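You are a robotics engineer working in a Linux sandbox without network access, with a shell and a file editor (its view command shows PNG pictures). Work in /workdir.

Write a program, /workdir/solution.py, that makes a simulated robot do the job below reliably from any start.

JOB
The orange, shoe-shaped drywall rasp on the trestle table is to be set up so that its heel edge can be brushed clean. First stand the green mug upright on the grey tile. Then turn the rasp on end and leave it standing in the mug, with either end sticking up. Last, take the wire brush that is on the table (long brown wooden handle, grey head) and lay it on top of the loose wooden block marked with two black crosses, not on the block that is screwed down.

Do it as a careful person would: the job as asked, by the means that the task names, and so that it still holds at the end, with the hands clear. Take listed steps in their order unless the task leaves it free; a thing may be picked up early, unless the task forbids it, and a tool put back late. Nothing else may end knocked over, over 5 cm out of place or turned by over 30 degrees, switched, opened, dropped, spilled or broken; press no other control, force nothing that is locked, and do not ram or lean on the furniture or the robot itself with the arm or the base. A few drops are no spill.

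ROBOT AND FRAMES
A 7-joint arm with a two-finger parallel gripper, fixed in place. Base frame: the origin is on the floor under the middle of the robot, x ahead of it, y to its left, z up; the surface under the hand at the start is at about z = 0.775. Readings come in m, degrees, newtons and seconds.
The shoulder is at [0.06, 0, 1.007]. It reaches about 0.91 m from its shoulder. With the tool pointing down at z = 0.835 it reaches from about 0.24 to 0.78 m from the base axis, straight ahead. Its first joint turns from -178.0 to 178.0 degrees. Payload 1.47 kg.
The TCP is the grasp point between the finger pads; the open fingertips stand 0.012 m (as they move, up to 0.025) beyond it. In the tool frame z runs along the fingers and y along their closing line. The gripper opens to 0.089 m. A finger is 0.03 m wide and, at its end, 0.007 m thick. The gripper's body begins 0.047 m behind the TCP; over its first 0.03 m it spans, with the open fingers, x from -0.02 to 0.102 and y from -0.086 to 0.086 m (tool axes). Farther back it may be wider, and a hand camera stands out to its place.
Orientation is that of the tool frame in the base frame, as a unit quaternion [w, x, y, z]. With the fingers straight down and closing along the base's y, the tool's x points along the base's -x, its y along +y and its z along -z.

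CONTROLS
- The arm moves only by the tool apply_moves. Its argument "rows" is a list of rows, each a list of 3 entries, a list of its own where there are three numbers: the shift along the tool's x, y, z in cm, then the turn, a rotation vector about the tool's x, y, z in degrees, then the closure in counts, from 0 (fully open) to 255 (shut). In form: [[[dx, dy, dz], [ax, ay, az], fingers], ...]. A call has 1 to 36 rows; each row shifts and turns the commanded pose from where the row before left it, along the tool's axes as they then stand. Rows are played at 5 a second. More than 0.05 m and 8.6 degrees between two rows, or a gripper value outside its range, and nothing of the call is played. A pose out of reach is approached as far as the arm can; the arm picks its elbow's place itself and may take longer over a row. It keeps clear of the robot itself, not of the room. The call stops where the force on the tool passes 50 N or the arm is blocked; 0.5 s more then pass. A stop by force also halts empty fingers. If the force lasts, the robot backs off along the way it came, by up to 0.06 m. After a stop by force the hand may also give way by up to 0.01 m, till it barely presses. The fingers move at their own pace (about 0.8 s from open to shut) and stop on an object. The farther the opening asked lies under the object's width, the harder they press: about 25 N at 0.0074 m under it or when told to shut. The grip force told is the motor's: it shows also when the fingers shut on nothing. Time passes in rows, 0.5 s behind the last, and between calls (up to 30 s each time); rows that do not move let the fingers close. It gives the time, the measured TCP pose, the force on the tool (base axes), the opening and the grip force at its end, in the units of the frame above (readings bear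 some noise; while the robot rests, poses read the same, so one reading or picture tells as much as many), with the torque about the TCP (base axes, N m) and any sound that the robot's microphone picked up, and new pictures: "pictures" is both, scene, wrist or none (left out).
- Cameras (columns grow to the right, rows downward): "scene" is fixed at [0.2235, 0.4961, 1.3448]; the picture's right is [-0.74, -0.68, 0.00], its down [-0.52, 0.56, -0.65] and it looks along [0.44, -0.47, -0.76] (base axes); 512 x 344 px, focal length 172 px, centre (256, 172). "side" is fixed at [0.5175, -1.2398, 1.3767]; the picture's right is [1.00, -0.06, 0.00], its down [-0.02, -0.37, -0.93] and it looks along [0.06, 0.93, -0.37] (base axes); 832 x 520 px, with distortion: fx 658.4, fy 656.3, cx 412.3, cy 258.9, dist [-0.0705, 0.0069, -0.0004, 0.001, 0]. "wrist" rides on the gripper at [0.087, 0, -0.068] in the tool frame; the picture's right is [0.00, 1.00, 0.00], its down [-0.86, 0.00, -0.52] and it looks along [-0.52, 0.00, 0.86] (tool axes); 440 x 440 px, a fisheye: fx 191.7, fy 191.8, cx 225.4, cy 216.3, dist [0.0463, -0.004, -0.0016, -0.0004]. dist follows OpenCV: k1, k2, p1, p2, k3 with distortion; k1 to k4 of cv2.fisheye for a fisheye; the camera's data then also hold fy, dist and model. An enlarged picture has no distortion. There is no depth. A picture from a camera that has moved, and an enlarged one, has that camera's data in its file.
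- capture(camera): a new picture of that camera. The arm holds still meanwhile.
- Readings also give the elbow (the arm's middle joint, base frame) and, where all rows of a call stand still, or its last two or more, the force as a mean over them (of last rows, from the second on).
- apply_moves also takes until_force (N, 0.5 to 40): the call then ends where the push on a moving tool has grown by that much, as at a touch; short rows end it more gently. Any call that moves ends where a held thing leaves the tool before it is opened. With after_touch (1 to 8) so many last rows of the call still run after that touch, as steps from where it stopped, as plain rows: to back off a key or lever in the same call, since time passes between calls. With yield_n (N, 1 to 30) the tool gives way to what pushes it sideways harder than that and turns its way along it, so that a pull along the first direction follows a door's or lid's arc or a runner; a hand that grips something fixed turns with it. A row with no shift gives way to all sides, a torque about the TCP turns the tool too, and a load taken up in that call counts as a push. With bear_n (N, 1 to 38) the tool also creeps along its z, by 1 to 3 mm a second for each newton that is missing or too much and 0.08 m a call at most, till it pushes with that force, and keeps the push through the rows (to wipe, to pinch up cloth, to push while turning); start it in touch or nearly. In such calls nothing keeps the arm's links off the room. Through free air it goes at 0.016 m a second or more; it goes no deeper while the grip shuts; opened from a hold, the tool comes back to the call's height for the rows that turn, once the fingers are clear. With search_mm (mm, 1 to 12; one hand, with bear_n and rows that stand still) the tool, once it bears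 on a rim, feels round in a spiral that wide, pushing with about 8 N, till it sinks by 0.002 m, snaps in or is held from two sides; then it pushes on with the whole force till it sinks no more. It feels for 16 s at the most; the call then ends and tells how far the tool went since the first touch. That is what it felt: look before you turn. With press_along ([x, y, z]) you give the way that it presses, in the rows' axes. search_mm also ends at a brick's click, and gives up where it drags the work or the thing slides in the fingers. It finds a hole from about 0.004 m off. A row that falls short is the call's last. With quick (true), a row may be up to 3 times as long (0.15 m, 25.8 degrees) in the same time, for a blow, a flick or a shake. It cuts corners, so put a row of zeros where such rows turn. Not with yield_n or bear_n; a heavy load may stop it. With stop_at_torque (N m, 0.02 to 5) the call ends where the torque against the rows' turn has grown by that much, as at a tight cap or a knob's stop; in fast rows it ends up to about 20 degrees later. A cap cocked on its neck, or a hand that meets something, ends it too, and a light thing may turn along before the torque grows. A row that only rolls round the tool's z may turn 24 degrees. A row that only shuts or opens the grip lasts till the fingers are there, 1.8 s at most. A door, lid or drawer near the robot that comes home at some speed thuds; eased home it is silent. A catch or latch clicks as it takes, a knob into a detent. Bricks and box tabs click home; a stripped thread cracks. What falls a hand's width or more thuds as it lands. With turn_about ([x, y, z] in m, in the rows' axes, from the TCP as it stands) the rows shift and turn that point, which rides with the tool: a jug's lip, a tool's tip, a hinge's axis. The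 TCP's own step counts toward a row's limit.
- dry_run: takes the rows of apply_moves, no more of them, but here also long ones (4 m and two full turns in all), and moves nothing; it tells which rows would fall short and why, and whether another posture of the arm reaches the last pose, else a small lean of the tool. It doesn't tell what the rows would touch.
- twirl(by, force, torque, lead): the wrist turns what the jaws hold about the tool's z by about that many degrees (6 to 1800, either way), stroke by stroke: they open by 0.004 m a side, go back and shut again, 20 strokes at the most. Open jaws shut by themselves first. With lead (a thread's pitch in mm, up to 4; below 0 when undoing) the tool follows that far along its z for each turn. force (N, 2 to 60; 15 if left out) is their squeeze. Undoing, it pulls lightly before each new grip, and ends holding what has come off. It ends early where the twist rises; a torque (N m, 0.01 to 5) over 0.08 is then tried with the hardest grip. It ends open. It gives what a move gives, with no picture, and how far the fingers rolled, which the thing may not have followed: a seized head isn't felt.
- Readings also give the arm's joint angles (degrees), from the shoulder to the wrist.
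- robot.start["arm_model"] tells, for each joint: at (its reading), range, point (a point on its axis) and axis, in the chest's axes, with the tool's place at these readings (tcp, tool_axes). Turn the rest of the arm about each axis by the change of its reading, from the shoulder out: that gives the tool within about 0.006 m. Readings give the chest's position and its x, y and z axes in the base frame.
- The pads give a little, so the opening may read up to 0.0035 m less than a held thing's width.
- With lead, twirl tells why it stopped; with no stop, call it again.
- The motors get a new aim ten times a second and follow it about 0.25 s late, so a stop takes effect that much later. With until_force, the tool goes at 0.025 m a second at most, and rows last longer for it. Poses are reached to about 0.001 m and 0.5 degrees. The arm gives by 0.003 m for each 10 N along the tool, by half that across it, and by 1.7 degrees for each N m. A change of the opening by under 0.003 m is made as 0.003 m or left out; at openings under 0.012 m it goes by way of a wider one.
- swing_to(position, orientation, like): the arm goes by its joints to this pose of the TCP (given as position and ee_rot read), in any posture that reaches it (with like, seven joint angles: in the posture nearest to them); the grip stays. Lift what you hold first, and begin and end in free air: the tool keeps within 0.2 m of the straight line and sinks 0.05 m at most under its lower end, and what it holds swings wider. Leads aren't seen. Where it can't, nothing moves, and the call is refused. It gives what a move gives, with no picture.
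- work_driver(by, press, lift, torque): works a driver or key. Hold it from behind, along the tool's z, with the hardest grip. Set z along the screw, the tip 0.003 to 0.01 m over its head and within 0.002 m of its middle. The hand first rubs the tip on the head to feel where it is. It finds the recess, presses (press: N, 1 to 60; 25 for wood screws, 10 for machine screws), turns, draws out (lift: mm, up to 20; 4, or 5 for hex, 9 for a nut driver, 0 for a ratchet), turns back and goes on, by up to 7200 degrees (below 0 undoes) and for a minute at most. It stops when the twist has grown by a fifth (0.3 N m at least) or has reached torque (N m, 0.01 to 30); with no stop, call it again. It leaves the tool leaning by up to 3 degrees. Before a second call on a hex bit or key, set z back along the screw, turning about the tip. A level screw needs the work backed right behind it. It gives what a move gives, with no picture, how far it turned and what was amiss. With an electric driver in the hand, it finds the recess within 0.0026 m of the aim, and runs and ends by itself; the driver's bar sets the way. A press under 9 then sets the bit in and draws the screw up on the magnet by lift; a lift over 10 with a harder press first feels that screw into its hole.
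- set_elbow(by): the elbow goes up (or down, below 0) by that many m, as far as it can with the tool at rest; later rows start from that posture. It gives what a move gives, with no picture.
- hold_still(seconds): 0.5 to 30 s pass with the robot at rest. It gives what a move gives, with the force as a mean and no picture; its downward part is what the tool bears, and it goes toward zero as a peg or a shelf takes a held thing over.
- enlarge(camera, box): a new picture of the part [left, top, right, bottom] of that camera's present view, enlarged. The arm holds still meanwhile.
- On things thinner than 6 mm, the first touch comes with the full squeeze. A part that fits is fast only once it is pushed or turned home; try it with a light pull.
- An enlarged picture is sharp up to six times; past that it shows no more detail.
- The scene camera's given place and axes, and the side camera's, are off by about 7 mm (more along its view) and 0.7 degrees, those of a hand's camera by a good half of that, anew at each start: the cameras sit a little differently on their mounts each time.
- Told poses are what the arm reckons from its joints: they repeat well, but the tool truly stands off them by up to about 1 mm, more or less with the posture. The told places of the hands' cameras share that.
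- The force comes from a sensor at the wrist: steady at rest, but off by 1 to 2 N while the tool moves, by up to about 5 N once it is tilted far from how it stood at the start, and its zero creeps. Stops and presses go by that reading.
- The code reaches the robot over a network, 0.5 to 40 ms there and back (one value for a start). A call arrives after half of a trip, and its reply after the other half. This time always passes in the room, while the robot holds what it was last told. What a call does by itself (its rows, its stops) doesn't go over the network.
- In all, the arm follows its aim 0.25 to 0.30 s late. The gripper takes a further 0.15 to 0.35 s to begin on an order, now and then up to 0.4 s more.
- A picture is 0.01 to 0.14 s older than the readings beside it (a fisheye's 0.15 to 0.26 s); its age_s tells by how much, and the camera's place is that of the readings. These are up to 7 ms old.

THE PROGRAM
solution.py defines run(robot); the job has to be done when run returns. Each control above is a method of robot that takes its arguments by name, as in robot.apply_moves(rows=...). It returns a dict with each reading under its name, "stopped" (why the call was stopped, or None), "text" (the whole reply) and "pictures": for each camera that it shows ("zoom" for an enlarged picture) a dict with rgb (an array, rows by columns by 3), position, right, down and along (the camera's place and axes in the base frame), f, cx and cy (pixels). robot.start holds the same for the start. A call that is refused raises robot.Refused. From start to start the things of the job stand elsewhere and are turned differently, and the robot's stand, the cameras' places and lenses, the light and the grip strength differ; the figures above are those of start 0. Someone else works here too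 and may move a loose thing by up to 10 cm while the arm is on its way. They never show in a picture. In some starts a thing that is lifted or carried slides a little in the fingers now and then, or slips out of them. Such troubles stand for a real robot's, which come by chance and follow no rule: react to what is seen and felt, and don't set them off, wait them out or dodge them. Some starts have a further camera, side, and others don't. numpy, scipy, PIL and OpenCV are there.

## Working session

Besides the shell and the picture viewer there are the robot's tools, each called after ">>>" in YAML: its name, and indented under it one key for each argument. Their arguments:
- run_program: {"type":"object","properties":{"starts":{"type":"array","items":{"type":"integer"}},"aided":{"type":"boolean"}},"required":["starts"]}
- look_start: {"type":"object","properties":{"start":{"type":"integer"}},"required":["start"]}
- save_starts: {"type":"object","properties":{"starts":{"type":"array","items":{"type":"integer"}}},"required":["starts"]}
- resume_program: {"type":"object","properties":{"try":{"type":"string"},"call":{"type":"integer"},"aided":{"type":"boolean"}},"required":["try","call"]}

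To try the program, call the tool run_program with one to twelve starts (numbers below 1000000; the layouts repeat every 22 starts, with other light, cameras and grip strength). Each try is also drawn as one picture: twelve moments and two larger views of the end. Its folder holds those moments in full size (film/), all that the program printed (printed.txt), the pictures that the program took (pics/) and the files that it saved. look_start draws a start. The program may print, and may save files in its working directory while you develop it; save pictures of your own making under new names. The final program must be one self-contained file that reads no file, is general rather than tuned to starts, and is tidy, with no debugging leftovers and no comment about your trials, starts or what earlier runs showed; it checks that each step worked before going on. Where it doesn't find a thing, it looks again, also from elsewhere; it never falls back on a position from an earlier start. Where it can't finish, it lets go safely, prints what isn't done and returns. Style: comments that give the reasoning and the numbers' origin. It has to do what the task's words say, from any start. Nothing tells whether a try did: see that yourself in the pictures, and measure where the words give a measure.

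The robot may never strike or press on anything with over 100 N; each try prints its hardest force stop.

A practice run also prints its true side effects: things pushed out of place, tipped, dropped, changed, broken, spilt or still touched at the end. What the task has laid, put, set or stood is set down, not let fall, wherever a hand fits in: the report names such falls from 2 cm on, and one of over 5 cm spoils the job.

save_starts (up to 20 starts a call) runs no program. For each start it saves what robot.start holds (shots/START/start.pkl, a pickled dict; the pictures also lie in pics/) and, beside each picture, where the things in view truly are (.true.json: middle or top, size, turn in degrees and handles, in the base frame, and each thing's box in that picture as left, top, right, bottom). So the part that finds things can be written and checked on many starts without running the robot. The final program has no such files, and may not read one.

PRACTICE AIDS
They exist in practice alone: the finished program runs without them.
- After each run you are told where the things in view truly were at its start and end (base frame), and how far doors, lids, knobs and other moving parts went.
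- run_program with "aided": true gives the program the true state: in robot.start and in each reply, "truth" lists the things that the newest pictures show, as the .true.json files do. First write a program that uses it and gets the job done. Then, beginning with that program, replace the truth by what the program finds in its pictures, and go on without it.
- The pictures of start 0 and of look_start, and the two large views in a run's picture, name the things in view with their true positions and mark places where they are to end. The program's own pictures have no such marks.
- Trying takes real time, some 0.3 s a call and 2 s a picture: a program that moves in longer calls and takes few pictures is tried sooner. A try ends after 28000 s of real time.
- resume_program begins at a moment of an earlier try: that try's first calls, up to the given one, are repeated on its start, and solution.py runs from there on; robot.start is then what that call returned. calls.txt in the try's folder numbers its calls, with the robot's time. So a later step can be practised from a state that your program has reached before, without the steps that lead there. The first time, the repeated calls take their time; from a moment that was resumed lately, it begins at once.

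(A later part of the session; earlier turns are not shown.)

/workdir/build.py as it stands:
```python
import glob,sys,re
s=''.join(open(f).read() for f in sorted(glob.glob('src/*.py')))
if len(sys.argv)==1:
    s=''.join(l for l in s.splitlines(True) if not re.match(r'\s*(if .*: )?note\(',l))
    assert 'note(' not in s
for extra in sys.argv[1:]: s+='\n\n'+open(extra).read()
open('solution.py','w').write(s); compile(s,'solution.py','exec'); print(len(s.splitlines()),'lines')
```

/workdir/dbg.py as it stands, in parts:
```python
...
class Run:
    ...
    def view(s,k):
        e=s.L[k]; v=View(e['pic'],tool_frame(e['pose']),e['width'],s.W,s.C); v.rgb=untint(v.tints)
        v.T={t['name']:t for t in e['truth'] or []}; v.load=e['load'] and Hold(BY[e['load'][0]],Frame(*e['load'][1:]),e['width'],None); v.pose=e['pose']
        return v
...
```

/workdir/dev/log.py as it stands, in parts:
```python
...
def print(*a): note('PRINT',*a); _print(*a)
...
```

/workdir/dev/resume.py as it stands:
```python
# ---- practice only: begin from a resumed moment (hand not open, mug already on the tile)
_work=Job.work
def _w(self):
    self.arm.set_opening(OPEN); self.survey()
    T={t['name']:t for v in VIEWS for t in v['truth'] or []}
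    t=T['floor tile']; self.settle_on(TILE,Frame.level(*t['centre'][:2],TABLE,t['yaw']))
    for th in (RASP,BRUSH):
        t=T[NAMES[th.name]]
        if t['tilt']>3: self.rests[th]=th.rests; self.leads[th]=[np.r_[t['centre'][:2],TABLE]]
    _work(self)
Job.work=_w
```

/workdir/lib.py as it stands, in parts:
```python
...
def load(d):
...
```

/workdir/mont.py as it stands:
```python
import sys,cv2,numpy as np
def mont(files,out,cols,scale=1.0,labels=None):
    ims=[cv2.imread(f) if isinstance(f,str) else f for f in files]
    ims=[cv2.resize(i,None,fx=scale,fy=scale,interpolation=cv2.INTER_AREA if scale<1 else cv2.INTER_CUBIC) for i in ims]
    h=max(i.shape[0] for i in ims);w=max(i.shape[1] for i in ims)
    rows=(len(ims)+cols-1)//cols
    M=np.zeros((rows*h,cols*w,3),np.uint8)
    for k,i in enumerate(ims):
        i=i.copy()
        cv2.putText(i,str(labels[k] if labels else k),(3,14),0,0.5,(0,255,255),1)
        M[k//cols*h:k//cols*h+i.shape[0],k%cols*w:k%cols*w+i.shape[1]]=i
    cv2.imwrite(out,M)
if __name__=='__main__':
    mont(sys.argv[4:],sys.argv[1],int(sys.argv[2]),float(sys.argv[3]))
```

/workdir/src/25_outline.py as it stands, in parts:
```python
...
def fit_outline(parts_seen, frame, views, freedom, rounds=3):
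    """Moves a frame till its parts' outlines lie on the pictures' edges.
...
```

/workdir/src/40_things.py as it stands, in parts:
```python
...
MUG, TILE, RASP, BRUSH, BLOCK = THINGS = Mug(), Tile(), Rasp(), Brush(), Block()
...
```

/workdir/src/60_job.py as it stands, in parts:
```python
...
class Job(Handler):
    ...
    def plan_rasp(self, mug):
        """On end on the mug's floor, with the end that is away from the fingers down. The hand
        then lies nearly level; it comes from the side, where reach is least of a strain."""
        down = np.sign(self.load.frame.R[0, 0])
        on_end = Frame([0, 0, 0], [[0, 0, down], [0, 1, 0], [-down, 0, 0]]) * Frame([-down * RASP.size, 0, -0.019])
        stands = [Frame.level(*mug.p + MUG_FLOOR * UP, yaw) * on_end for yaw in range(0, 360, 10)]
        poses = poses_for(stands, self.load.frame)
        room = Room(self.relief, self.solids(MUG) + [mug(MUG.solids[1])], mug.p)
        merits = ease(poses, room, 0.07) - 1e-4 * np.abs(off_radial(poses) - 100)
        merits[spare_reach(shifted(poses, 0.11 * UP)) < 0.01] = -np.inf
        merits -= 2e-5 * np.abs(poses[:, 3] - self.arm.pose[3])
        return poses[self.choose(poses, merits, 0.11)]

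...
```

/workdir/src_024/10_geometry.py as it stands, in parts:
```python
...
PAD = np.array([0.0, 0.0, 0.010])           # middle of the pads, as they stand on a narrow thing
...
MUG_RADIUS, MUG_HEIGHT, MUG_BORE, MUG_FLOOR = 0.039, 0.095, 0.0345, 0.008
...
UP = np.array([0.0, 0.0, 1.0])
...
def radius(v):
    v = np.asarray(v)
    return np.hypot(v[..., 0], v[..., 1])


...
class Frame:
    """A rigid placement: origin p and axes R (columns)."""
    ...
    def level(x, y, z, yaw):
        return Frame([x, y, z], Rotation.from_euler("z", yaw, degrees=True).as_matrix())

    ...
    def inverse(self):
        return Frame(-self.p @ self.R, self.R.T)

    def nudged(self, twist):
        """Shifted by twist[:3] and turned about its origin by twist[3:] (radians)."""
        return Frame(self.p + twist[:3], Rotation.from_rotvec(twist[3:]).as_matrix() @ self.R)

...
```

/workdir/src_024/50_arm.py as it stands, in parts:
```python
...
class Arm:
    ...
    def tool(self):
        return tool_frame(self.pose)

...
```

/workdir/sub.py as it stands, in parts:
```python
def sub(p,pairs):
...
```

View /workdir/v/a.png

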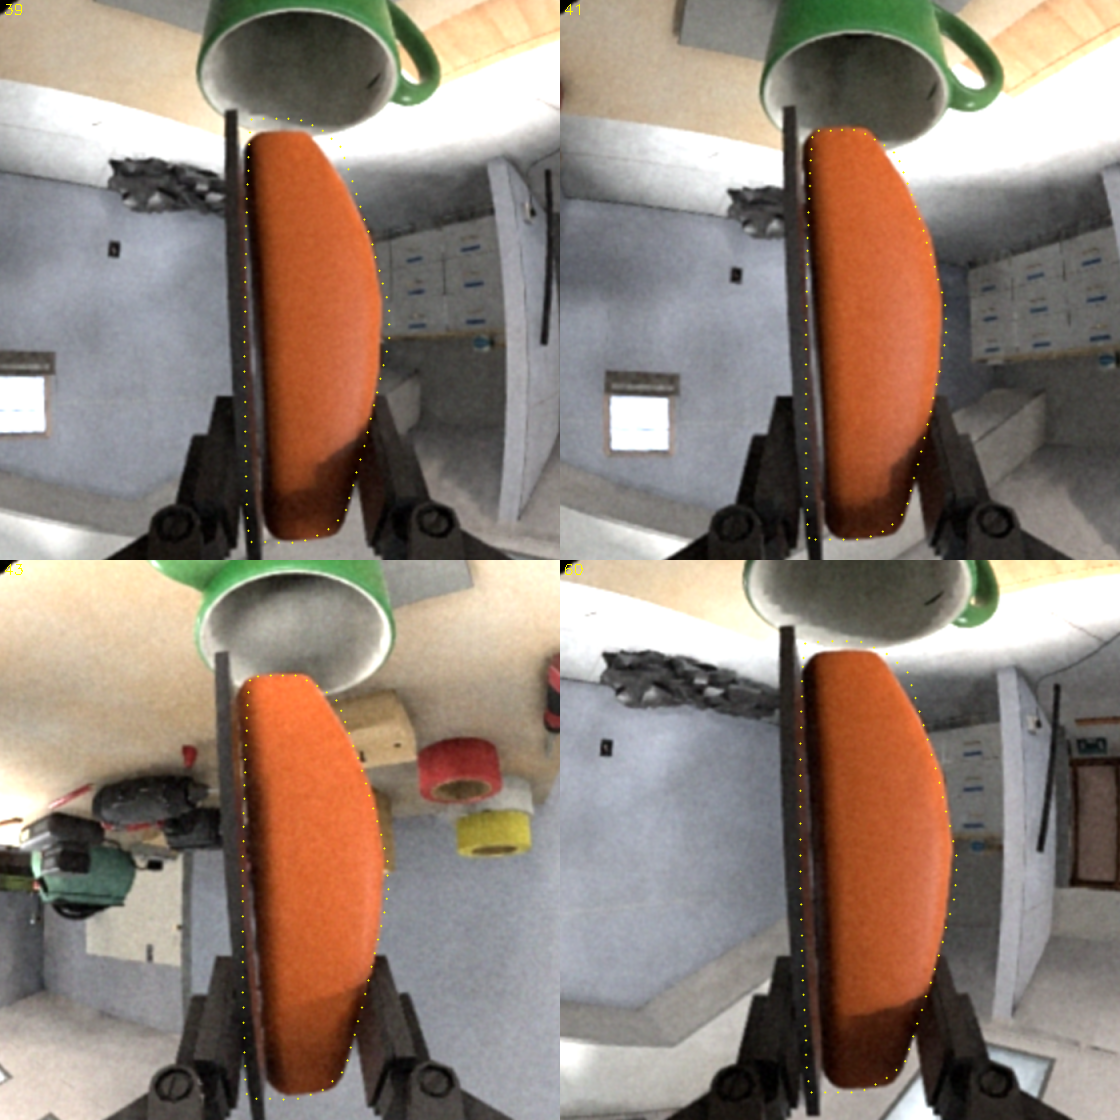

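```bash
cd /workdir; cat > t_refit.py <<'EOF'
from dbg import *
import re
def fit(view,hold,mode):
    frame, across = view.tool * hold, view.tool.R[:, 1]
    def about(axis): return np.r_[np.cross(axis, frame.p - view.tool(PAD)), axis]
    rows=[0.15*about(across), np.r_[0.015 * frame.R[:, 0], 0, 0, 0]]
    if mode&1: rows.append(np.r_[0.002 * across, 0, 0, 0])
    if mode&2: rows.append(0.1*about(np.cross(across,frame.R[:,0])))
    return fit_outline(RASP.parts_seen, frame, [view], np.array(rows), 5)
res={1:[],2:[],3:[]}
for d in sorted(glob.glob('runs/02[4578]_start*'))+['runs/014_start23']:
    L=open(d+'/notes.txt').read().splitlines(); R=None
    for l in L:
        m=re.match(r'\[c\d+ v(\d+)\] refit',l)
        if not m: continue
        R=R or Run(d); k=int(m.group(1)); v=R.view(k); t=v.T.get('drywall rasp')
        if not t: continue
        side=abs(v.load.frame.R[1,2])>0.7; s=f"{d[5:]} {k} side={side} true tilt {t['tilt']}"
        for mode in (1,2,3):
            t0=time.time(); F,sup=fit(v,v.load.frame,mode); T=v.tool.inverse()*F
            tilt=np.degrees(np.arccos(F.R[2,2])); e=(F([0,0,0.023])-t['centre'])@v.tool.R[:,1]*1000
            skew=np.degrees(np.arcsin(T.R[1,0]))
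            s+=f" | {sup:.2f} tilt {tilt:.1f} skew {skew:.1f} e {e:.1f}"
            if not side: res[mode].append((sup,skew,e,tilt-t['tilt'],time.time()-t0))
        if side: print(s)
for m in res: a=np.array(res[m]); print(m,len(a),a.mean(0).round(2),a.std(0).round(2),np.abs(a).max(0).round(2))
EOF
timeout 570 python3 t_refit.py
```

```text
028_start105 39 side=True true tilt 93 | 0.82 tilt 90.1 skew 0.0 e 1.2 | 0.82 tilt 90.4 skew -0.3 e 1.3 | 0.83 tilt 90.3 skew -0.2 e 1.3
028_start105 40 side=True true tilt 94 | 0.83 tilt 90.0 skew 0.0 e 0.2 | 0.82 tilt 90.4 skew -0.3 e 0.5 | 0.81 tilt 90.3 skew -0.3 e 0.4
028_start105 41 side=True true tilt 94 | 0.81 tilt 90.2 skew 0.0 e 0.8 | 0.80 tilt 90.7 skew -0.5 e 0.9 | 0.76 tilt 92.3 skew -2.1 e 2.1
028_start105 42 side=True true tilt 95 | 0.83 tilt 90.4 skew 0.0 e 1.2 | 0.86 tilt 91.3 skew -1.0 e 1.3 | 0.86 tilt 91.8 skew -1.4 e 1.6
028_start105 43 side=True true tilt 95 | 0.88 tilt 90.2 skew 0.0 e 1.1 | 0.85 tilt 91.0 skew -0.8 e 1.1 | 0.85 tilt 91.2 skew -1.0 e 1.1
028_start105 60 side=True true tilt 92 | 0.83 tilt 90.1 skew 0.0 e 1.2 | 0.83 tilt 89.7 skew 0.4 e 1.3 | 0.83 tilt 89.4 skew 0.6 e 1.1
028_start105 61 side=True true tilt 93 | 0.84 tilt 89.8 skew 0.0 e 0.4 | 0.84 tilt 89.8 skew 0.0 e 0.4 | 0.84 tilt 89.8 skew 0.0 e 0.4
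028_start105 62 side=True true tilt 93 | 0.73 tilt 89.8 skew 0.0 e 1.5 | 0.74 tilt 89.9 skew -0.2 e 1.4 | 0.76 tilt 92.0 skew -2.3 e 2.6
028_start105 63 side=True true tilt 94 | 0.70 tilt 89.9 skew -0.0 e 0.4 | 0.71 tilt 91.5 skew -1.6 e 0.2 | 0.71 tilt 92.6 skew -2.7 e -0.5
028_start105 64 side=True true tilt 94 | 0.65 tilt 89.7 skew -0.0 e 3.7 | 0.69 tilt 91.9 skew -2.2 e -0.1 | 0.71 tilt 94.6 skew -4.9 e 0.4
028_start105 72 side=True true tilt 93 | 0.89 tilt 90.0 skew -0.0 e -0.2 | 0.92 tilt 90.8 skew -0.8 e -0.3 | 0.93 tilt 91.2 skew -1.2 e -0.2
014_start23 48 side=True true tilt 91 | 0.89 tilt 90.0 skew 0.0 e -0.2 | 0.92 tilt 91.8 skew -1.7 e -0.5 | 0.90 tilt 91.0 skew -1.0 e -0.3
1 35 [ 1.   -0.    0.05  0.66  0.01] [0.   0.   1.01 0.95 0.  ] [1.   0.   3.27 2.83 0.02]
2 35 [1.   0.19 0.01 0.72 0.01] [0.01 0.66 0.82 0.98 0.  ] [1.   1.27 2.92 3.23 0.01]
3 35 [1.   0.36 0.14 0.65 0.06] [0.   0.73 1.   0.97 0.01] [1.   1.43 3.38 2.83 0.08]
```

```bash
cd /workdir; cat > p.py <<'EOF'
from sub import sub
sub('src/60_job.py',[('''        on_end = Frame([0, 0, 0], [[0, 0, down], [0, 1, 0], [-down, 0, 0]]) * Frame([-down * RASP.size, 0, -0.019])
        stands = [Frame.level(*mug.p + MUG_FLOOR * UP, yaw) * on_end for yaw in range(0, 360, 10)]
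''','''        on_end = Frame([0, 0, 0], [[0, 0, down], [0, 1, 0], [-down, 0, 0]]) * Frame([-down * RASP.size, 0, 0])
        # The slim end is centred with its sole 11 mm off the mug's axis, the thick middle with 19 mm:
        # a slant of 6 degrees does both, and they pass the rim with 11 and 6 mm to spare.
        slant = Frame([0, 0, 0]).nudged(-down * np.array([0.011, 0, 0, 0, np.radians(6), 0]))
        stands = [Frame.level(*mug.p + MUG_FLOOR * UP, yaw) * slant * on_end for yaw in range(0, 360, 10)]
''')])
EOF
python3 p.py; python3 - <<'EOF'
from dbg import *
for down in (1,-1):
    on_end = Frame([0, 0, 0], [[0, 0, down], [0, 1, 0], [-down, 0, 0]]) * Frame([-down * RASP.size, 0, 0])
    slant = Frame([0, 0, 0]).nudged(-down * np.array([0.011, 0, 0, 0, np.radians(6), 0]))
    P=(slant*on_end)(RASP.cloud)
    print([round(1000*(MUG_BORE-radius(P[(P[:,2]>z-0.005)&(P[:,2]<z+0.01)]).max()),1) for z in np.arange(0,0.09,0.01)],P[:,2].min())
EOF
python3 build.py dev/log.py dev/resume.py; grep -n capture runs/028_start105/calls.txt | sed -n 72,80p
```

```text
[np.float64(10.7), np.float64(10.2), np.float64(8.4), np.float64(8.3), np.float64(6.7), np.float64(9.1), np.float64(3.4), np.float64(3.4), np.float64(4.4)] 0.0
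[np.float64(10.7), np.float64(10.2), np.float64(8.4), np.float64(8.3), np.float64(6.7), np.float64(8.9), np.float64(3.4), np.float64(3.4), np.float64(4.4)] 0.0
1653 lines
192:192 273.8 s capture
194:194 276.0 s capture
198:198 290.4 s capture
200:200 294.2 s capture
211:211 315.9 s capture
213:213 317.8 s capture
215:215 320.0 s capture
217:217 322.0 s capture
219:219 324.2 s capture
```

>>> resume_program:
  try: "027_start105"
  call: 117
  aided: true

```text
start 105: the program ran to its end; ended at 563 s after 229 calls; force stops 0; side effects: none; picture: runs/029_start105/film.png
truly, at the start (base frame, m): mug middle [0.467, 0.233, 0.822], turned 147.0 degrees; floor tile middle [0.431, 0.534, 0.779], turned 94.0 degrees; drywall rasp middle [0.602, 0.599, 0.798], turned 4.0 degrees; wire brush middle [0.539, -0.337, 0.788], turned -106.0 degrees; marked block middle [0.88, -0.01, 0.794], turned 10.0 degrees; carpenter pencil middle [0.59, 0.0, 0.779], turned 90.0 degrees; screw gun middle [0.691, 0.141, 0.809], turned 75.0 degrees; battery pack middle [0.675, -0.17, 0.861], turned -90.0 degrees; screw gun direction switch middle [0.678, 0.148, 0.812], slid to 0.0 (shut 0.0, open 0.008)
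truly, at the end (base frame, m): mug middle [0.401, 0.523, 0.831], turned -160.0 degrees; floor tile middle [0.431, 0.534, 0.779], turned 93.0 degrees; drywall rasp middle [0.428, 0.534, 0.861], turned -137.0 degrees; wire brush middle [0.893, -0.004, 0.826], turned -170.0 degrees; marked block middle [0.88, -0.01, 0.794], turned 10.0 degrees; first cleat screw middle [0.65, 0.48, 0.819], slid to 0.0 (shut 0.0, open 0.01); wire nut middle [0.605, 0.28, 0.788], turned 0.0 degrees; wire nut middle [0.65, 0.305, 0.788], turned 0.0 degrees; screwdriver middle [0.69, 0.685, 0.787], turned 2.0 degrees; screw gun chuck middle [0.664, 0.246, 0.807], turned to -0.0 degrees (shut 0.0, open 360.0)
truly, parts that move: screw gun direction switch slides from 0 (shut) to 8 (open) mm: 0 at the start, 0 to 0 on the way, 0 at the end; first cleat screw slides from 0 (shut) to 10 (open) mm: 0 at the start, 0 to 0 on the way, 0 at the end; second cleat screw slides from 0 (shut) to 10 (open) mm: 0 at the start, 0 to 0 on the way, 0 at the end; screw gun chuck turns from 0 (shut) to 360 (open) degrees: -0 at the start, -0 to -0 on the way, -0 at the end; third cleat screw slides from 0 (shut) to 16 (open) mm: -0 at the start, -0 to -0 on the way, -0 at the end; screw gun trigger slides from 0 (shut) to 8 (open) mm: -0 at the start, -0 to -0 on the way, -0 at the end; pack six release button turns from 0 (shut) to 12 (open) degrees: -0 at the start, -0 to -0 on the way, -0 at the end; table charger switch turns from 0 (shut) to 52 (open) degrees: -0 at the start, -0 to -0 on the way, -0 at the end
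Trying again: the rasp hangs by a corner.
Trying again: the fingers closed to 0.034 m on the rasp.
Trying again: a finger touched something beside the rasp.
Trying again: the rasp is not between the fingers.
```

```bash
cd /workdir && ls && wc -l src/* solution.py && grep -E "PRINT|spot rasp|choose|touch |grip" runs/029_start105/notes.txt | head -80
```

```text
build.py
dbg.py
dev
hold_set.py
keep_010.py
keep_015.py
lib.py
mont.py
p.py
pics
rel.py
runs
shots
show.py
solution.py
src
src_013
src_014
src_024
start0
sub.py
summ.py
t1.py
t10.py
t11.py
t12.py
t13.py
t14.py
t15.py
t16.py
t17.py
t18.py
t19.py
t2.py
t20.py
t21.py
t22.py
t23.py
t24.py
t25.py
t26.py
t27.py
t3.py
t30.py
t31.py
t32.py
t4.py
t5.py
t6.py
t7.py
t8.py
t9.py
t_105.py
t_92.py
t_belly.py
t_o2.py
t_orange.py
t_prop.py
t_refit.py
t_side.py
tab.py
v
    12 src/00_head.py
   148 src/10_geometry.py
   154 src/20_view.py
    49 src/25_outline.py
    62 src/27_calibration.py
   147 src/30_stereo.py
   243 src/40_things.py
    89 src/50_arm.py
   239 src/55_eyes.py
   442 src/60_job.py
  1653 solution.py
  3238 total
[c49 v15] spot rasp F([497.0, 588.7, 806.5] rv[21.7, 119.2, 113.2]) 1.0000 ERR [-8.0, -16.3] -0.7 tilt 96
[c57 v19] spot rasp F([498.9, 588.6, 801.6] rv[30.4, 121.2, 117.8]) propped ERR [-6.1, -16.4] -0.5 tilt 96
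[c69 v25] spot rasp F([498.9, 588.6, 801.6] rv[30.4, 121.2, 117.8]) 1.0000 ERR [-6.1, -16.4] -0.5 tilt 96
[c77 v29] spot rasp F([498.9, 588.6, 801.6] rv[30.4, 121.2, 117.8]) propped ERR [-6.1, -16.4] -0.5 tilt 96
[c77 v29] choose [0.5308, 0.5955, 0.8127, -20.5431, 15.0, 12.0] 0.0002
[c81 v30] spot rasp F([496.6, 587.6, 801.6] rv[30.7, 121.0, 117.7]) 1.0000 ERR [-8.4, -17.4] -0.8 tilt 96
[c83 v31] spot rasp F([491.2, 591.0, 801.6] rv[30.4, 121.2, 117.8]) 0.4937 ERR [-13.8, -14.0] -0.5 tilt 96
[c83 v31] spot rasp F([491.2, 591.1, 801.6] rv[30.4, 121.2, 117.8]) 0.8835 outline ERR [-13.8, -13.9] -0.5 tilt 96
[c84 v31] grip 0.0403 {'stopped': None, 't': 288.7, 'wrist_force': [0.4, -0.1, 5.1], 'torque': [-0.18, 0.12, -0.01], 'width': 0.0448, 'finger_force': 21.9, 'joint angles': [62.0, 59.4, -13.9, 57.9, -0.2, 48.2, 78.9]}
[c85 v31] PRINT Trying again: the rasp hangs by a corner.
[c92 v32] spot rasp F([499.2, 592.4, 806.5] rv[22.1, 119.0, 112.9]) 1.0000 ERR [-7.8, -17.6] -1.1 tilt 96
[c100 v36] spot rasp F([500.8, 592.6, 801.6] rv[28.0, 121.0, 117.2]) propped ERR [-6.2, -17.4] -0.1 tilt 96
[c100 v36] choose [0.51, 0.6102, 0.8199, 159.9017, 15.0, -24.0] -0.0018
[c104 v37] spot rasp F([500.8, 591.9, 801.6] rv[27.4, 121.4, 117.5]) 0.9565 ERR [-6.2, -18.1] 0.5 tilt 96
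[c106 v38] spot rasp F([501.9, 592.6, 801.6] rv[28.1, 120.9, 117.1]) 0.9866 ERR [-5.1, -17.4] -0.2 tilt 96
[c107 v38] grip 0.0457 {'stopped': None, 't': 331.6, 'wrist_force': [-0.6, -0.4, 8.1], 'torque': [0.03, -0.12, 0.01], 'width': 0.0336, 'finger_force': 4.2, 'joint angles': [30.9, 62.1, 32.4, 59.5, -5.6, 46.7, -117.0]}
[c109 v38] PRINT Trying again: the fingers closed to 0.034 m on the rasp.
[c112 v39] spot rasp F([510.2, 621.4, 797.5] rv[15.8, 122.7, 116.5]) 0.6565 ERR [0.2, -10.6] 0.3 tilt 111
[c112 v39] spot rasp F([506.8, 590.6, 801.6] rv[24.6, 123.3, 119.0]) 0.0000 outline ERR [-3.2, -41.4] -1.6 tilt 111
[c114 v40] spot rasp F([509.9, 619.6, 797.5] rv[15.5, 122.9, 116.6]) 0.7302 ERR [-0.1, -12.4] 0.6 tilt 111
[c122 v44] spot rasp F([508.4, 619.8, 797.5] rv[16.0, 122.6, 116.4]) propped ERR [-1.6, -12.2] 0.2 tilt 111
[c122 v44] choose [0.5238, 0.639, 0.8148, -14.8426, 30.0, 12.0] 0.0038
[c126 v45] spot rasp F([508.4, 618.8, 797.5] rv[15.1, 123.1, 116.8]) 0.7156 ERR [-1.6, -13.2] 1.0 tilt 111
[c129 v45] PRINT Trying again: a finger touched something beside the rasp.
[c132 v46] spot rasp F([510.4, 625.8, 797.5] rv[12.4, 124.6, 118.2]) 0.6944 ERR [0.4, -11.2] 1.6 tilt 111
[c132 v46] spot rasp F([507.4, 620.3, 797.5] rv[20.0, 120.3, 114.2]) 0.6528 outline ERR [-2.6, -16.7] -5.9 tilt 111
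[c140 v50] spot rasp F([509.2, 625.4, 797.5] rv[13.0, 124.3, 117.9]) propped ERR [-0.8, -11.6] 1.1 tilt 111
[c140 v50] choose [0.5363, 0.6394, 0.8145, -11.9324, 40.0, 12.0] 0.0103
[c144 v51] spot rasp F([510.2, 623.8, 797.5] rv[12.1, 124.7, 118.3]) 0.6822 ERR [0.2, -13.2] 1.9 tilt 111
[c144 v51] spot rasp F([510.4, 623.8, 797.5] rv[12.1, 124.7, 118.3]) 0.6792 outline ERR [0.4, -13.2] 1.9 tilt 111
[c146 v52] spot rasp F([498.9, 619.2, 797.5] rv[6.9, 127.4, 120.9]) 0.8631 ERR [-10.1, -19.8] -0.2 tilt 93
[c148 v52] PRINT Trying again: the rasp is not between the fingers.
[c151 v53] spot rasp F([506.3, 619.6, 797.5] rv[7.8, 126.9, 120.5]) 1.0000 ERR [-2.7, -19.4] -1.0 tilt 93
[c159 v57] spot rasp F([506.3, 619.6, 797.5] rv[7.8, 126.9, 120.5]) propped ERR [-2.7, -19.4] -1.0 tilt 93
[c159 v57] choose [0.4509, 0.6447, 0.8116, -7.0213, 45.0, 0.0] 0.0091
[c163 v58] spot rasp F([508.3, 616.9, 797.5] rv[8.7, 126.5, 120.0]) 0.9604 ERR [-0.7, -22.1] -1.8 tilt 93
[c165 v59] spot rasp F([508.9, 615.9, 797.5] rv[7.8, 126.9, 120.5]) 0.8392 ERR [-0.1, -23.1] -1.0 tilt 93
[c166 v59] grip 0.0382 {'stopped': None, 't': 436.7, 'wrist_force': [0.2, 2.2, 2.5], 'torque': [-0.18, 0.04, -0.05], 'width': 0.0419, 'finger_force': 22.3, 'joint angles': [82.0, 68.6, -28.0, 51.7, -22.2, 56.1, 92.5]}
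[c167 v59] choose [0.4233, 0.5158, 0.9212, -50.0, -45.1072, 6.0] 0.0231
[c172 v60] touch True [0.0008, 0.0008, -0.0015, 0.0779, -0.1989, -0.0808] {'stopped': "stopped in row 8: the force on the tool changed by as much as was asked; the commanded pose now lies on the row's line, as far along as the tool got", 't': 452.1, 'wrist_force': [-0.5, -0.2, 0.4], 'torque': [-0.03, -0.02, 0.0], 'width': 0.0416, 'finger_force': 21.9, 'joint angles': [41.7, 30.3, 0.6, 91.7, 49.5, 61.5, 63.7]}
[c207 v76] choose [0.5353, -0.3588, 0.8071, 73.8644, 32.0, 0.0] 0.0510
[c214 v78] grip 0.0220 {'stopped': None, 't': 533.4, 'wrist_force': [-0.1, -0.2, 0.4], 'torque': [-0.05, 0.04, 0.02], 'width': 0.0221, 'finger_force': 22.3, 'joint angles': [-35.5, 49.3, -17.8, 74.1, 39.9, 81.2, -138.0]}
[c215 v78] choose [0.8707, -0.0069, 0.8454, 10.743, 31.5573, 0.0] 0.0350
[c220 v79] touch True [0.0002, -0.0004, -0.0001, -0.3573, -0.2136, 0.0655] {'stopped': "stopped in row 8: the force on the tool changed by as much as was asked; the commanded pose now lies on the row's line, as far along as the tool got", 't': 546.4, 'wrist_force': [-0.2, 0.1, 0.7], 'torque': [-0.12, 0.09, -0.02], 'width': 0.0221, 'finger_force': 21.8, 'joint angles': [9.9, 62.6, -21.9, 55.3, 38.7, 37.1, -31.5]}
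```

```bash
cd /workdir && cat src/60_job*
```

```text
# ----------------------------------------------------------------- handling

TIGHT = 1.0         # taken off the merit of a pose at which a touch is to be feared
END_GRIP = 0.046    # from the rasp's middle: the pads, 30 mm wide, then fit on the 53 mm that stay above the rim


def pose_of(frame, near):
    """The pose of a tool frame, with the heading on the same turn as a nearby pose's."""
    heading, roll, pitch = Rotation.from_matrix(frame.R * [1, -1, -1]).as_euler("ZXY", degrees=True)
    return np.array([*frame.p, near[3] + wrap(heading - near[3]), -pitch, roll])


def poses_for(frames, held):
    """The poses of the tool that bring a held thing into each of the frames."""
    tools = [frame * held.inverse() for frame in frames]
    return np.array([pose_of(tool, [0, 0, 0, bearing(tool.p)]) for tool in tools])


def off_radial(poses):
    return np.abs(poses[:, 3] - bearing(poses))


def ease(poses, room, opening, load=None):
    """The merit of each pose: the room that it leaves to the neighbours and to the
    edge of reach (also 6 cm higher up). More than 15 mm and 30 mm counts no further."""
    fingers, rest = hand_points(opening)
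    gap = np.minimum(room(placed(fingers, poses)).min(1), room(placed(rest, poses)).min(1) - 0.006)
    if load is not None:
        gap = np.minimum(gap, room(placed(load, poses)).min(1) - 0.003)
    reach = np.minimum(spare_reach(poses), spare_reach(shifted(poses, 0.06 * UP)))
    merits = np.minimum(gap, 0.015) + 0.3 * np.minimum(reach, 0.03) - TIGHT * (gap < 0.001)
    return np.where(reach > 0.003, merits, -np.inf)


def rolls_at(place):
    """A thing that lies crosswise is within reach up to 0.77 m; if the hand
    leans outwards over it, by 12 or 24 degrees, up to 0.82 or 0.87 m."""
    return (0,) if radius(place) < 0.75 else (0, 12, -12, 24, -24)


def grasp_across(thing, frame, along, way, lean, roll, lift):
    """The pose that has the pads on a lying thing at a place along it, heading up (way 1) or down
    (-1) its length, with their lowest corner a lift over its underside; and the width there."""
    level = Frame.level(*frame.p, frame.yaw)
    cloud = level.inverse()(frame(thing.cloud))
    part = cloud[np.abs(cloud[:, 0] - along) < 0.016]
    low, high = part.min(0), part.max(0)
    place, width = level([along, (low[1] + high[1]) / 2, low[2] + lift]), high[1] - low[1]
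    pose = make_pose(place, frame.yaw + 90 - 90 * way, lean, roll, PAD)
    pose[2] += place[2] - tool_frame(pose)(box([-0.015], width, [fingertip(width)]))[:, 2].min()
    return pose, width


class Hold:
    """A thing in the fingers: its frame in the tool's, the opening on it, and the pose that took it."""

    def __init__(self, thing, frame, width, taken_at):
        self.thing, self.frame, self.width, self.taken_at = thing, frame, width, taken_at
        self.centre()

    def points(self):
        return self.frame(self.thing.cloud)

    def centre(self):
        """Closing squares a thing to the pads, unless it is round, and centres it between them."""
        if self.thing is MUG:
            self.frame.p[1] = 0
            return
        across = self.frame.R[:, np.abs(self.frame.R[1]).argmax()]
        square = Rotation.align_vectors([[0, np.sign(across[1]), 0]], [across])[0]
        self.frame = Frame([0, 0, 0], square.as_matrix()) * self.frame
        points = self.points()
        gripped = points[np.abs((points - PAD) @ self.frame.R[:, 0]) < 0.016, 1]
        self.frame.p[1] -= (gripped.min() + gripped.max()) / 2

    def refit(self, view):
        """Follows the rasp as it sags about the pads or slides along, to about 2 mm at its tip.
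        For the other things a few millimetres don't matter."""
        if self.thing is RASP:
            frame, across = view.tool * self.frame, view.tool.R[:, 1]
            freedom = np.array([0.15 * np.r_[np.cross(across, frame.p - view.tool(PAD)), across],
                                np.r_[0.015 * frame.R[:, 0], 0, 0, 0], np.r_[0.002 * across, 0, 0, 0]])
            frame, support = fit_outline(RASP.parts_seen, frame, [view], freedom, 5)
            note("refit", support, np.round(((view.tool.inverse() * frame)([np.sign(self.frame.R[0,0])*0.07,0,0.015])-self.frame([np.sign(self.frame.R[0,0])*0.07,0,0.015]))@self.frame.R*1000,1))
            if support > 0.7:
                self.frame = view.tool.inverse() * frame


class Handler(Bench):
    """Picks things up and sets them down."""

    def __init__(self, robot):
        super().__init__(robot)
        self.balked = []        # poses that came to nothing; others are tried first

    def choose(self, poses, merits, hover, least=-3 * TIGHT):
        """The index of the best pose that the arm can get to from above."""
        self.straighten()
        for pose in self.balked:
            gaps = np.abs(poses - pose)
            merits = merits - TIGHT * ((gaps[:, :3].sum(1) < 0.015) & (gaps[:, 3:].sum(1) < 12))
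        for _ in range(20):
            best = merits.argmax()
            if merits[best] < least:
                break
            note("choose", poses[best], merits[best])
            if self.arm.can_follow(self.route(shifted(poses[best], hover * UP)) + [poses[best]]):
                return best
            merits = np.where(np.abs(poses[:, 3:] - poses[best, 3:]).sum(1) < 1, -np.inf, merits)
        raise NoRoom("no pose with room for the hand is within reach")

    def rise(self, height):
        self.arm.move(shifted(self.arm.pose, height * UP), step=0.015)

    def pick(self, thing, grasp, width, opening):
        """Takes a thing, looking again 6 cm above it and once more before the fingers close."""
        self.arm.set_opening(opening)
        self.balked.append(grasp)       # till it has worked
        self.travel(shifted(grasp, 0.06 * UP))
        before = self.places[thing]
        frame = self.spot(thing, self.look(), before.p, 0.05)
        if not frame or thing.apart(before, frame) > 0.02:
            raise Setback(f"the {thing.name} is no longer where it was")
        grasp = pose_of(Frame.level(*frame.p, thing.turn(before, frame)) * Frame(-before.p) * tool_frame(grasp), grasp)
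        try:
            if not self.arm.move(shifted(grasp, 0.06 * UP), grasp, step=0.005, until_force=3):
                raise Setback(f"a finger touched something beside the {thing.name}")
            close_by = self.spot(thing, self.look(), frame.p, 0.03)
            if not close_by or thing.apart(frame, close_by) > 0.015:
                raise Setback(f"the {thing.name} is not between the fingers")
            held = self.arm.tool.inverse() * frame
            self.arm.set_opening(width - 0.014)     # well over 7.4 mm under the width: the full 25 N
            note("grip", width, self.arm.reply)
            if abs(self.arm.opening - width) > 0.007:
                raise Setback(f"the fingers closed to {self.arm.opening:.3f} m on the {thing.name}")
        except Setback:
            self.arm.set_opening(opening)
            self.rise(0.06)
            raise
        self.balked.pop()
        self.load = Hold(thing, held, self.arm.opening, grasp)
        del self.places[thing]
        self.rise(0.035)
        self.check_load()
        if self.arm.opening < self.load.width - 0.0025:     # a firm hold keeps within 1 mm
            self.rests[thing] = thing.rests
            raise Setback(f"the {thing.name} hangs by a corner")

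    def deliver(self, target, plan, hover, opening):
        """Brings the load over the pose that a plan gives for the target, sees that
        the target is still there and how the load now sits, and sets it down."""
        vouched = False
        for _ in range(5):
            aimed_at, held = self.places[target], self.load.frame
            pose = plan(aimed_at)
            self.travel(shifted(pose, hover * UP))
            frame = self.spot(target, self.look(), aimed_at.p)
            if target.apart(aimed_at, frame) < 0.012 if frame else vouched:
                if self.set_down(pose_of(tool_frame(pose) * held * self.load.frame.inverse(), pose), opening):
                    return
                self.balked.append(pose)
            else:
                # It has moved, or it is out of sight from here: a look from above tells which.
                vouched = target.apart(aimed_at, self.study(target)) < 0.012
        raise Setback(f"the {self.load.thing.name} could not be set down at the {target.name}")

    def set_down(self, pose, opening):
        """Lowers the load till it bears. If that is at about the height of
        the pose, lets go; if not, rises again and returns False."""
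        over = np.r_[pose[:2], self.arm.pose[2], pose[3:]]
        touched = not (self.arm.move(over, shifted(pose, 0.008 * UP), step=0.005, until_force=3)
                       and self.arm.move(shifted(pose, -0.020 * UP), step=0.002, until_force=3))
        self.check_load()
        note("touch", touched, self.arm.pose - pose, self.arm.reply)
        if touched and self.arm.pose[2] - pose[2] < 0.02:
            self.release(opening)
            return True
        note("PRINT no bearing")
        self.arm.move(over, step=0.015)
        return False

    def release(self, opening):
        thing, frame = self.load.thing, self.arm.tool * self.load.frame
        self.places[thing] = thing.lying(frame, self.base_under(thing, frame.p))
        self.leads[thing], self.load = [frame.p], None
        self.dropped.discard(thing)
        self.arm.set_opening(min(opening, OPEN))
        self.arm.move(shifted(self.arm.pose, 0.06 * unit(UP - self.arm.tool.R[:, 2])), step=0.015)

    def put_back(self):
        """Sets a load down where it was taken, to be gripped in another way."""
        if self.load:
            self.balked.append(self.load.taken_at)
            self.travel(shifted(self.load.taken_at, 0.04 * UP))
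            self.arm.move(shifted(self.load.taken_at, -0.010 * UP), step=0.003, until_force=3)
            self.check_load()
            self.release(self.load.width + 0.014)

    def let_go(self):
        """Puts a load back or, if the arm can't get there, lowers it where it is."""
        try:
            self.put_back()
        except Setback:
            if self.load:
                self.arm.move(shifted(self.arm.pose, (TABLE - self.arm.pose[2]) * UP), step=0.005, until_force=3)
                self.release(self.load.width + 0.014)


# ---------------------------------------------------------------------- job

class Job(Handler):
    """The three steps, each with the test of whether it is done."""

    def known(self, thing):
        return self.places.get(thing) or self.study(thing)

    def inset(self, thing, support, point=(0, 0, 0)):
        """How far within the edges of a support a point of a thing was last seen.
        What has fallen there doesn't count: it may lie askew, and is set down afresh."""
        if thing in self.dropped or thing not in self.places or support not in self.places:
            return -np.inf
        local = self.places[support].inverse()(self.places[thing](point))
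        return np.min(support.solids[0].max(0)[:2] - np.abs(local[:2]))

    # -- the mug

    def mug_stands(self):
        return self.inset(MUG, TILE) > MUG_RADIUS

    def stand_mug(self):
        self.known(RASP)
        tile = self.known(TILE)
        mug = self.study(MUG)
        if self.mug_stands():
            return
        self.scout(MUG, TILE)
        # Across the top 35 mm of the body, clear of the handle. A lean of 15 degrees keeps the camera
        # over the rim and reaches 0.83 m; one of 35 reaches 0.90 m and just clears the rim behind.
        lean = np.interp(radius([mug.p, tile.p]).max(), (0.79, 0.87), (15, 35))
        grasps = np.array([make_pose(mug.p + (MUG_HEIGHT - 0.020) * UP, bearing(mug.p) + turn, lean)
                           for turn in range(-80, 81, 10)])
        room = Room(self.relief, self.solids(MUG) + [mug(MUG.solids[1])], mug.p)
        merits = ease(grasps, room, OPEN) - 3e-5 * off_radial(grasps)
        self.pick(MUG, grasps[self.choose(grasps, merits, 0.06)], 2 * MUG_RADIUS, OPEN)
        self.deliver(TILE, self.plan_mug, 0.04, OPEN)
        self.find(MUG)

    def plan_mug(self, tile):
        """On the tile's middle; a little aside, with the handle away, where the rasp lies close."""
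        away = tile.p - self.known(RASP).p
        spot = tile.p + TILE_HEIGHT * UP + unit(away) * np.clip(0.22 - radius(away), 0, 0.015)
        stands = [Frame.level(*spot, yaw) for yaw in range(0, 360, 10)]
        poses = poses_for(stands, self.load.frame)
        merits = ease(poses, Room(self.relief, self.solids(TILE), spot), OPEN, self.load.points())
        merits += 0.002 * np.array([stand.R[:, 0] @ unit(away) for stand in stands]) - 5e-5 * off_radial(poses)
        return poses[self.choose(poses, merits, 0.04)]

    # -- the rasp

    def rasp_stands(self):
        return STOOD_RASP in self.places

    def stand_rasp(self):
        if RASP in self.dropped and self.inspect_mug():
            return
        self.study(RASP)
        self.scout(RASP, MUG)
        try:
            self.pick_rasp((END_GRIP, END_GRIP - 0.004, END_GRIP + 0.005), (0,), -TIGHT / 2)
        except NoRoom:
            self.shift_rasp()
            return
        self.deliver(MUG, self.plan_rasp, MUG_HEIGHT - MUG_FLOOR + 0.025, 0.07)
        del self.places[RASP]
        if not self.inspect_mug():
            raise Setback("the rasp does not show in the mug")

    def pick_rasp(self, setbacks, rolls, least):
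        """Takes the rasp at one of these distances behind its middle, the first being the best.
        The pads stay 4 mm above the sole: it is wider than the hump, and they would swivel on its edge."""
        rasp = self.places[RASP]
        options = lattice((1, -1), setbacks, range(15, 50, 5), rolls, (0.012, 0.022))
        grasps, widths = map(np.array, zip(*[grasp_across(RASP, rasp, -way * back, way, lean, roll, 0.008)
                                             for way, back, lean, roll, _ in options]))
        _, back, lean, roll, spare = options.T
        slack = spare + 0.02 * np.sin(np.radians(np.abs(roll)))     # aslant, its 20 mm flanks add to its width
        room, merits = Room(self.relief, self.solids(RASP), rasp.p), 0.1 * spare
        for more in set(slack):
            merits[slack == more] += ease(grasps[slack == more], room, widths.max() + more)
        merits -= 1e-4 * np.abs(lean - 32) + 5e-4 * np.abs(roll)
        merits -= 0.1 * np.abs(back - setbacks[0]) + 2e-5 * off_radial(grasps)
        best = self.choose(grasps, merits, 0.06, least)
        self.pick(RASP, grasps[best], widths[best], widths[best] + slack[best])

    def rasp_beds(self, rasp):
        """Frames for the rasp on measured table near where it lay, pointing roughly away from the robot."""
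        spots = rasp.p + lattice(*[np.arange(-0.2, 0.201, 0.025)] * 2, [0])
        levels = [Frame.level(*spot[:2], TABLE, bearing(spot) + turn) for spot in spots for turn in (-45, -15, 15, 45)]
        berths = np.array([level(box((-0.08, 0, 0.08), 0.08, [0])) for level in levels])
        free = self.relief.known[self.relief.grid.index(berths)].all(1) & (self.relief.past_edge(berths).max(1) < -0.02)
        # Of the two ways round, the one in which the hand heads outwards.
        rest = Frame.level(0, 0, 0, 180 * (self.load.frame.R[0, 0] < 0)) * RASP.rest_of(rasp)
        return [level * rest for level in itertools.compress(levels, free)]

    def shift_rasp(self):
        """Where the fingers can't get at an end, moves the rasp to the nearest place where they can."""
        rasp = self.places[RASP]
        self.pick_rasp((0, -0.03, -0.015, 0.015, 0.03), rolls_at(rasp.p), -3 * TIGHT)
        beds, room = self.rasp_beds(rasp), Room(self.relief, self.solids(), rasp.p)
        if not beds:
            raise NoRoom("no open stretch of table for the rasp")
        poses = poses_for(beds, self.load.frame)
        merits = ease(poses, room, 0.07, self.load.points()) - 0.03 * radius([bed.p - rasp.p for bed in beds])
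        ends = [tool_frame(grasp_across(RASP, beds[0], -way * END_GRIP, way, lean, 0, 0.008)[0]).inverse() * beds[0]
                for way in (1, -1) for lean in (20, 35)]
        merits += 2 * np.max([ease(poses_for(beds, held), room, 0.07) for held in ends], axis=0).clip(-TIGHT / 4)
        pose = poses[self.choose(poses, merits, 0.03)]
        self.travel(shifted(pose, 0.03 * UP))
        if not self.set_down(pose, 0.065):
            self.balked.append(pose)
            raise Setback("the rasp did not come to bear on the table")
        self.rests[RASP] = RASP.rests

    def plan_rasp(self, mug):
        """On end on the mug's floor, with the end that is away from the fingers down. The hand
        then lies nearly level; it comes from the side, where reach is least of a strain."""
        down = np.sign(self.load.frame.R[0, 0])
        on_end = Frame([0, 0, 0], [[0, 0, down], [0, 1, 0], [-down, 0, 0]]) * Frame([-down * RASP.size, 0, 0])
        # The slim end is centred with its sole 11 mm off the mug's axis, the thick middle with 19 mm:
        # a slant of 6 degrees does both, and they pass the rim with 11 and 6 mm to spare.
        slant = Frame([0, 0, 0]).nudged(-down * np.array([0.011, 0, 0, 0, np.radians(6), 0]))
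        stands = [Frame.level(*mug.p + MUG_FLOOR * UP, yaw) * slant * on_end for yaw in range(0, 360, 10)]
        poses = poses_for(stands, self.load.frame)
        room = Room(self.relief, self.solids(MUG) + [mug(MUG.solids[1])], mug.p)
        merits = ease(poses, room, 0.07) - 1e-4 * np.abs(off_radial(poses) - 100)
        merits[spare_reach(shifted(poses, 0.11 * UP)) < 0.01] = -np.inf
        merits -= 2e-5 * np.abs(poses[:, 3] - self.arm.pose[3])
        return poses[self.choose(poses, merits, 0.11)]

    def inspect_mug(self):
        """Whether the rasp is in the mug. It is twice as long as the bore is wide, so there it can only
        stand. Its orange end then covers about a fifth of the mouth; an empty mug has no red in it."""
        self.places[STOOD_RASP] = self.known(MUG)       # the hand keeps clear of it meanwhile
        self.places[STOOD_RASP] = mug = self.find(MUG)
        view = self.look_from(mug.p, 0.34)
        self.spot(TILE, view, mug.p)
        square = lattice(*[np.linspace(-0.036, 0.036, 37)] * 2, [MUG_HEIGHT])
        note("orange", share(view, mug(square[radius(square) < 0.037]), lambda _, red, blue: red > 0.3))
        if share(view, mug(square[radius(square) < 0.037]), lambda _, red, blue: red > 0.3) < 0.06:
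            del self.places[STOOD_RASP]
            self.rests[RASP] = RASP.rests
        return self.rasp_stands()

    # -- the brush

    def brush_lies(self):
        return self.inset(BRUSH, BLOCK, (BRUSH_BALANCE, 0, 0)) > 0.008

    def lay_brush(self):
        block = self.study(BLOCK)
        brush = self.study(BRUSH)
        if self.brush_lies():
            return
        self.scout(BRUSH, BLOCK)
        # Near the balance point, with the pads' corner 3 mm over the table: the handle is only 12 mm thick.
        options = lattice((1, -1), np.arange(-0.045, 0.02, 0.015), (25, 32, 39, 46), rolls_at(brush.p))
        grasps, widths = map(np.array, zip(*[
            grasp_across(BRUSH, brush, BRUSH_BALANCE + way * along, way, lean, roll, 0.003)
            for way, along, lean, roll in options]))
        merits = ease(grasps, Room(self.relief, self.solids(BRUSH), brush.p), 0.046)
        merits -= 5e-5 * off_radial(grasps) + np.abs(options[:, 1:]) @ [0.1, 1e-4, 1e-3]
        # The grip has to suit the laying too, at the edge of reach.
        room, beds = Room(self.relief, self.solids(BLOCK), block.p), self.brush_beds(block, brush)
        for n in np.flatnonzero(merits > -np.inf):
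            held = Hold(BRUSH, tool_frame(grasps[n]).inverse() * brush, widths[n], grasps[n]).frame
            merits[n] += self.brush_layings(*beds, held, room)[1].max()
        best = self.choose(grasps, merits, 0.06)
        self.pick(BRUSH, grasps[best], widths[best], 0.046)
        self.deliver(BLOCK, self.plan_brush, 0.05, 0.042)
        self.find(BRUSH)

    def brush_beds(self, block, brush):
        """Frames for the brush on the block, the same side up as it is, and their merits: its middle
        and its balance point well inside the top, its ends short of the wall behind the table."""
        rest = BRUSH.lying(Frame([0, 0, 0], Frame.level(0, 0, 0, -brush.yaw).R @ brush.R), 0)
        options = lattice(np.linspace(-0.048, 0.048, 9), (-0.02, 0, 0.02), range(0, 360, 10))
        beds = [Frame.level(x, y, BLOCK_HEIGHT, yaw) * rest for x, y, yaw in options]
        points = np.array([bed(np.outer([0, BRUSH_BALANCE, -BRUSH.size, BRUSH.size], [1, 0, 0])) for bed in beds])
        insets = np.min([BLOCK_LENGTH / 2, BLOCK_WIDTH / 2] - np.abs(points[:, :2, :2]), axis=(1, 2))
        merits = 0.3 * insets - 0.1 * radius(points[:, 0]) - self.relief.past_edge(block(points[:, 2:])).max(1).clip(0)
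        return [block * bed for bed, inset in zip(beds, insets) if inset > 0.018], merits[insets > 0.018]

    def brush_layings(self, beds, merits, held, room):
        poses = poses_for(beds, held)
        near = (spare_reach(poses) > 0) & (off_radial(poses) < 100)
        merits = np.where(near, merits, -np.inf)
        if near.any():
            merits[near] += ease(poses[near], room, 0.042, held(BRUSH.cloud))
        return poses, merits

    def plan_brush(self, block):
        beds = self.brush_beds(block, tool_frame(self.load.taken_at) * self.load.frame)
        poses, merits = self.brush_layings(*beds, self.load.frame, Room(self.relief, self.solids(BLOCK), block.p))
        return poses[self.choose(poses, merits, 0.05)]

    # -- the whole

    def left_to_do(self):
        steps = [(self.mug_stands, self.stand_mug, "stand the mug on the tile"),
                 (self.rasp_stands, self.stand_rasp, "stand the rasp in the mug"),
                 (self.brush_lies, self.lay_brush, "lay the brush on the marked block")]
        return [(step, words) for done, step, words in steps if not done()]

    def work(self):
        """Does the first step that isn't done, again and again; the last look is at the finished job."""
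        for _ in range(18):
            try:
                self.put_back()
                if not self.leads:
                    self.survey()
                if self.left_to_do():
                    self.left_to_do()[0][0]()
                    continue
                self.inspect_mug()
                if not self.left_to_do():
                    return
            except Setback as setback:
                print(f"Trying again: {setback}.")


def run(robot):
    job = Job(robot)
    try:
        job.work()
    except (Failure, robot.Refused) as reason:
        print(f"Giving up: {reason}.")
    finally:
        job.let_go()
    for _, words in job.left_to_do():
        print(f"Not done: {words}.")
```

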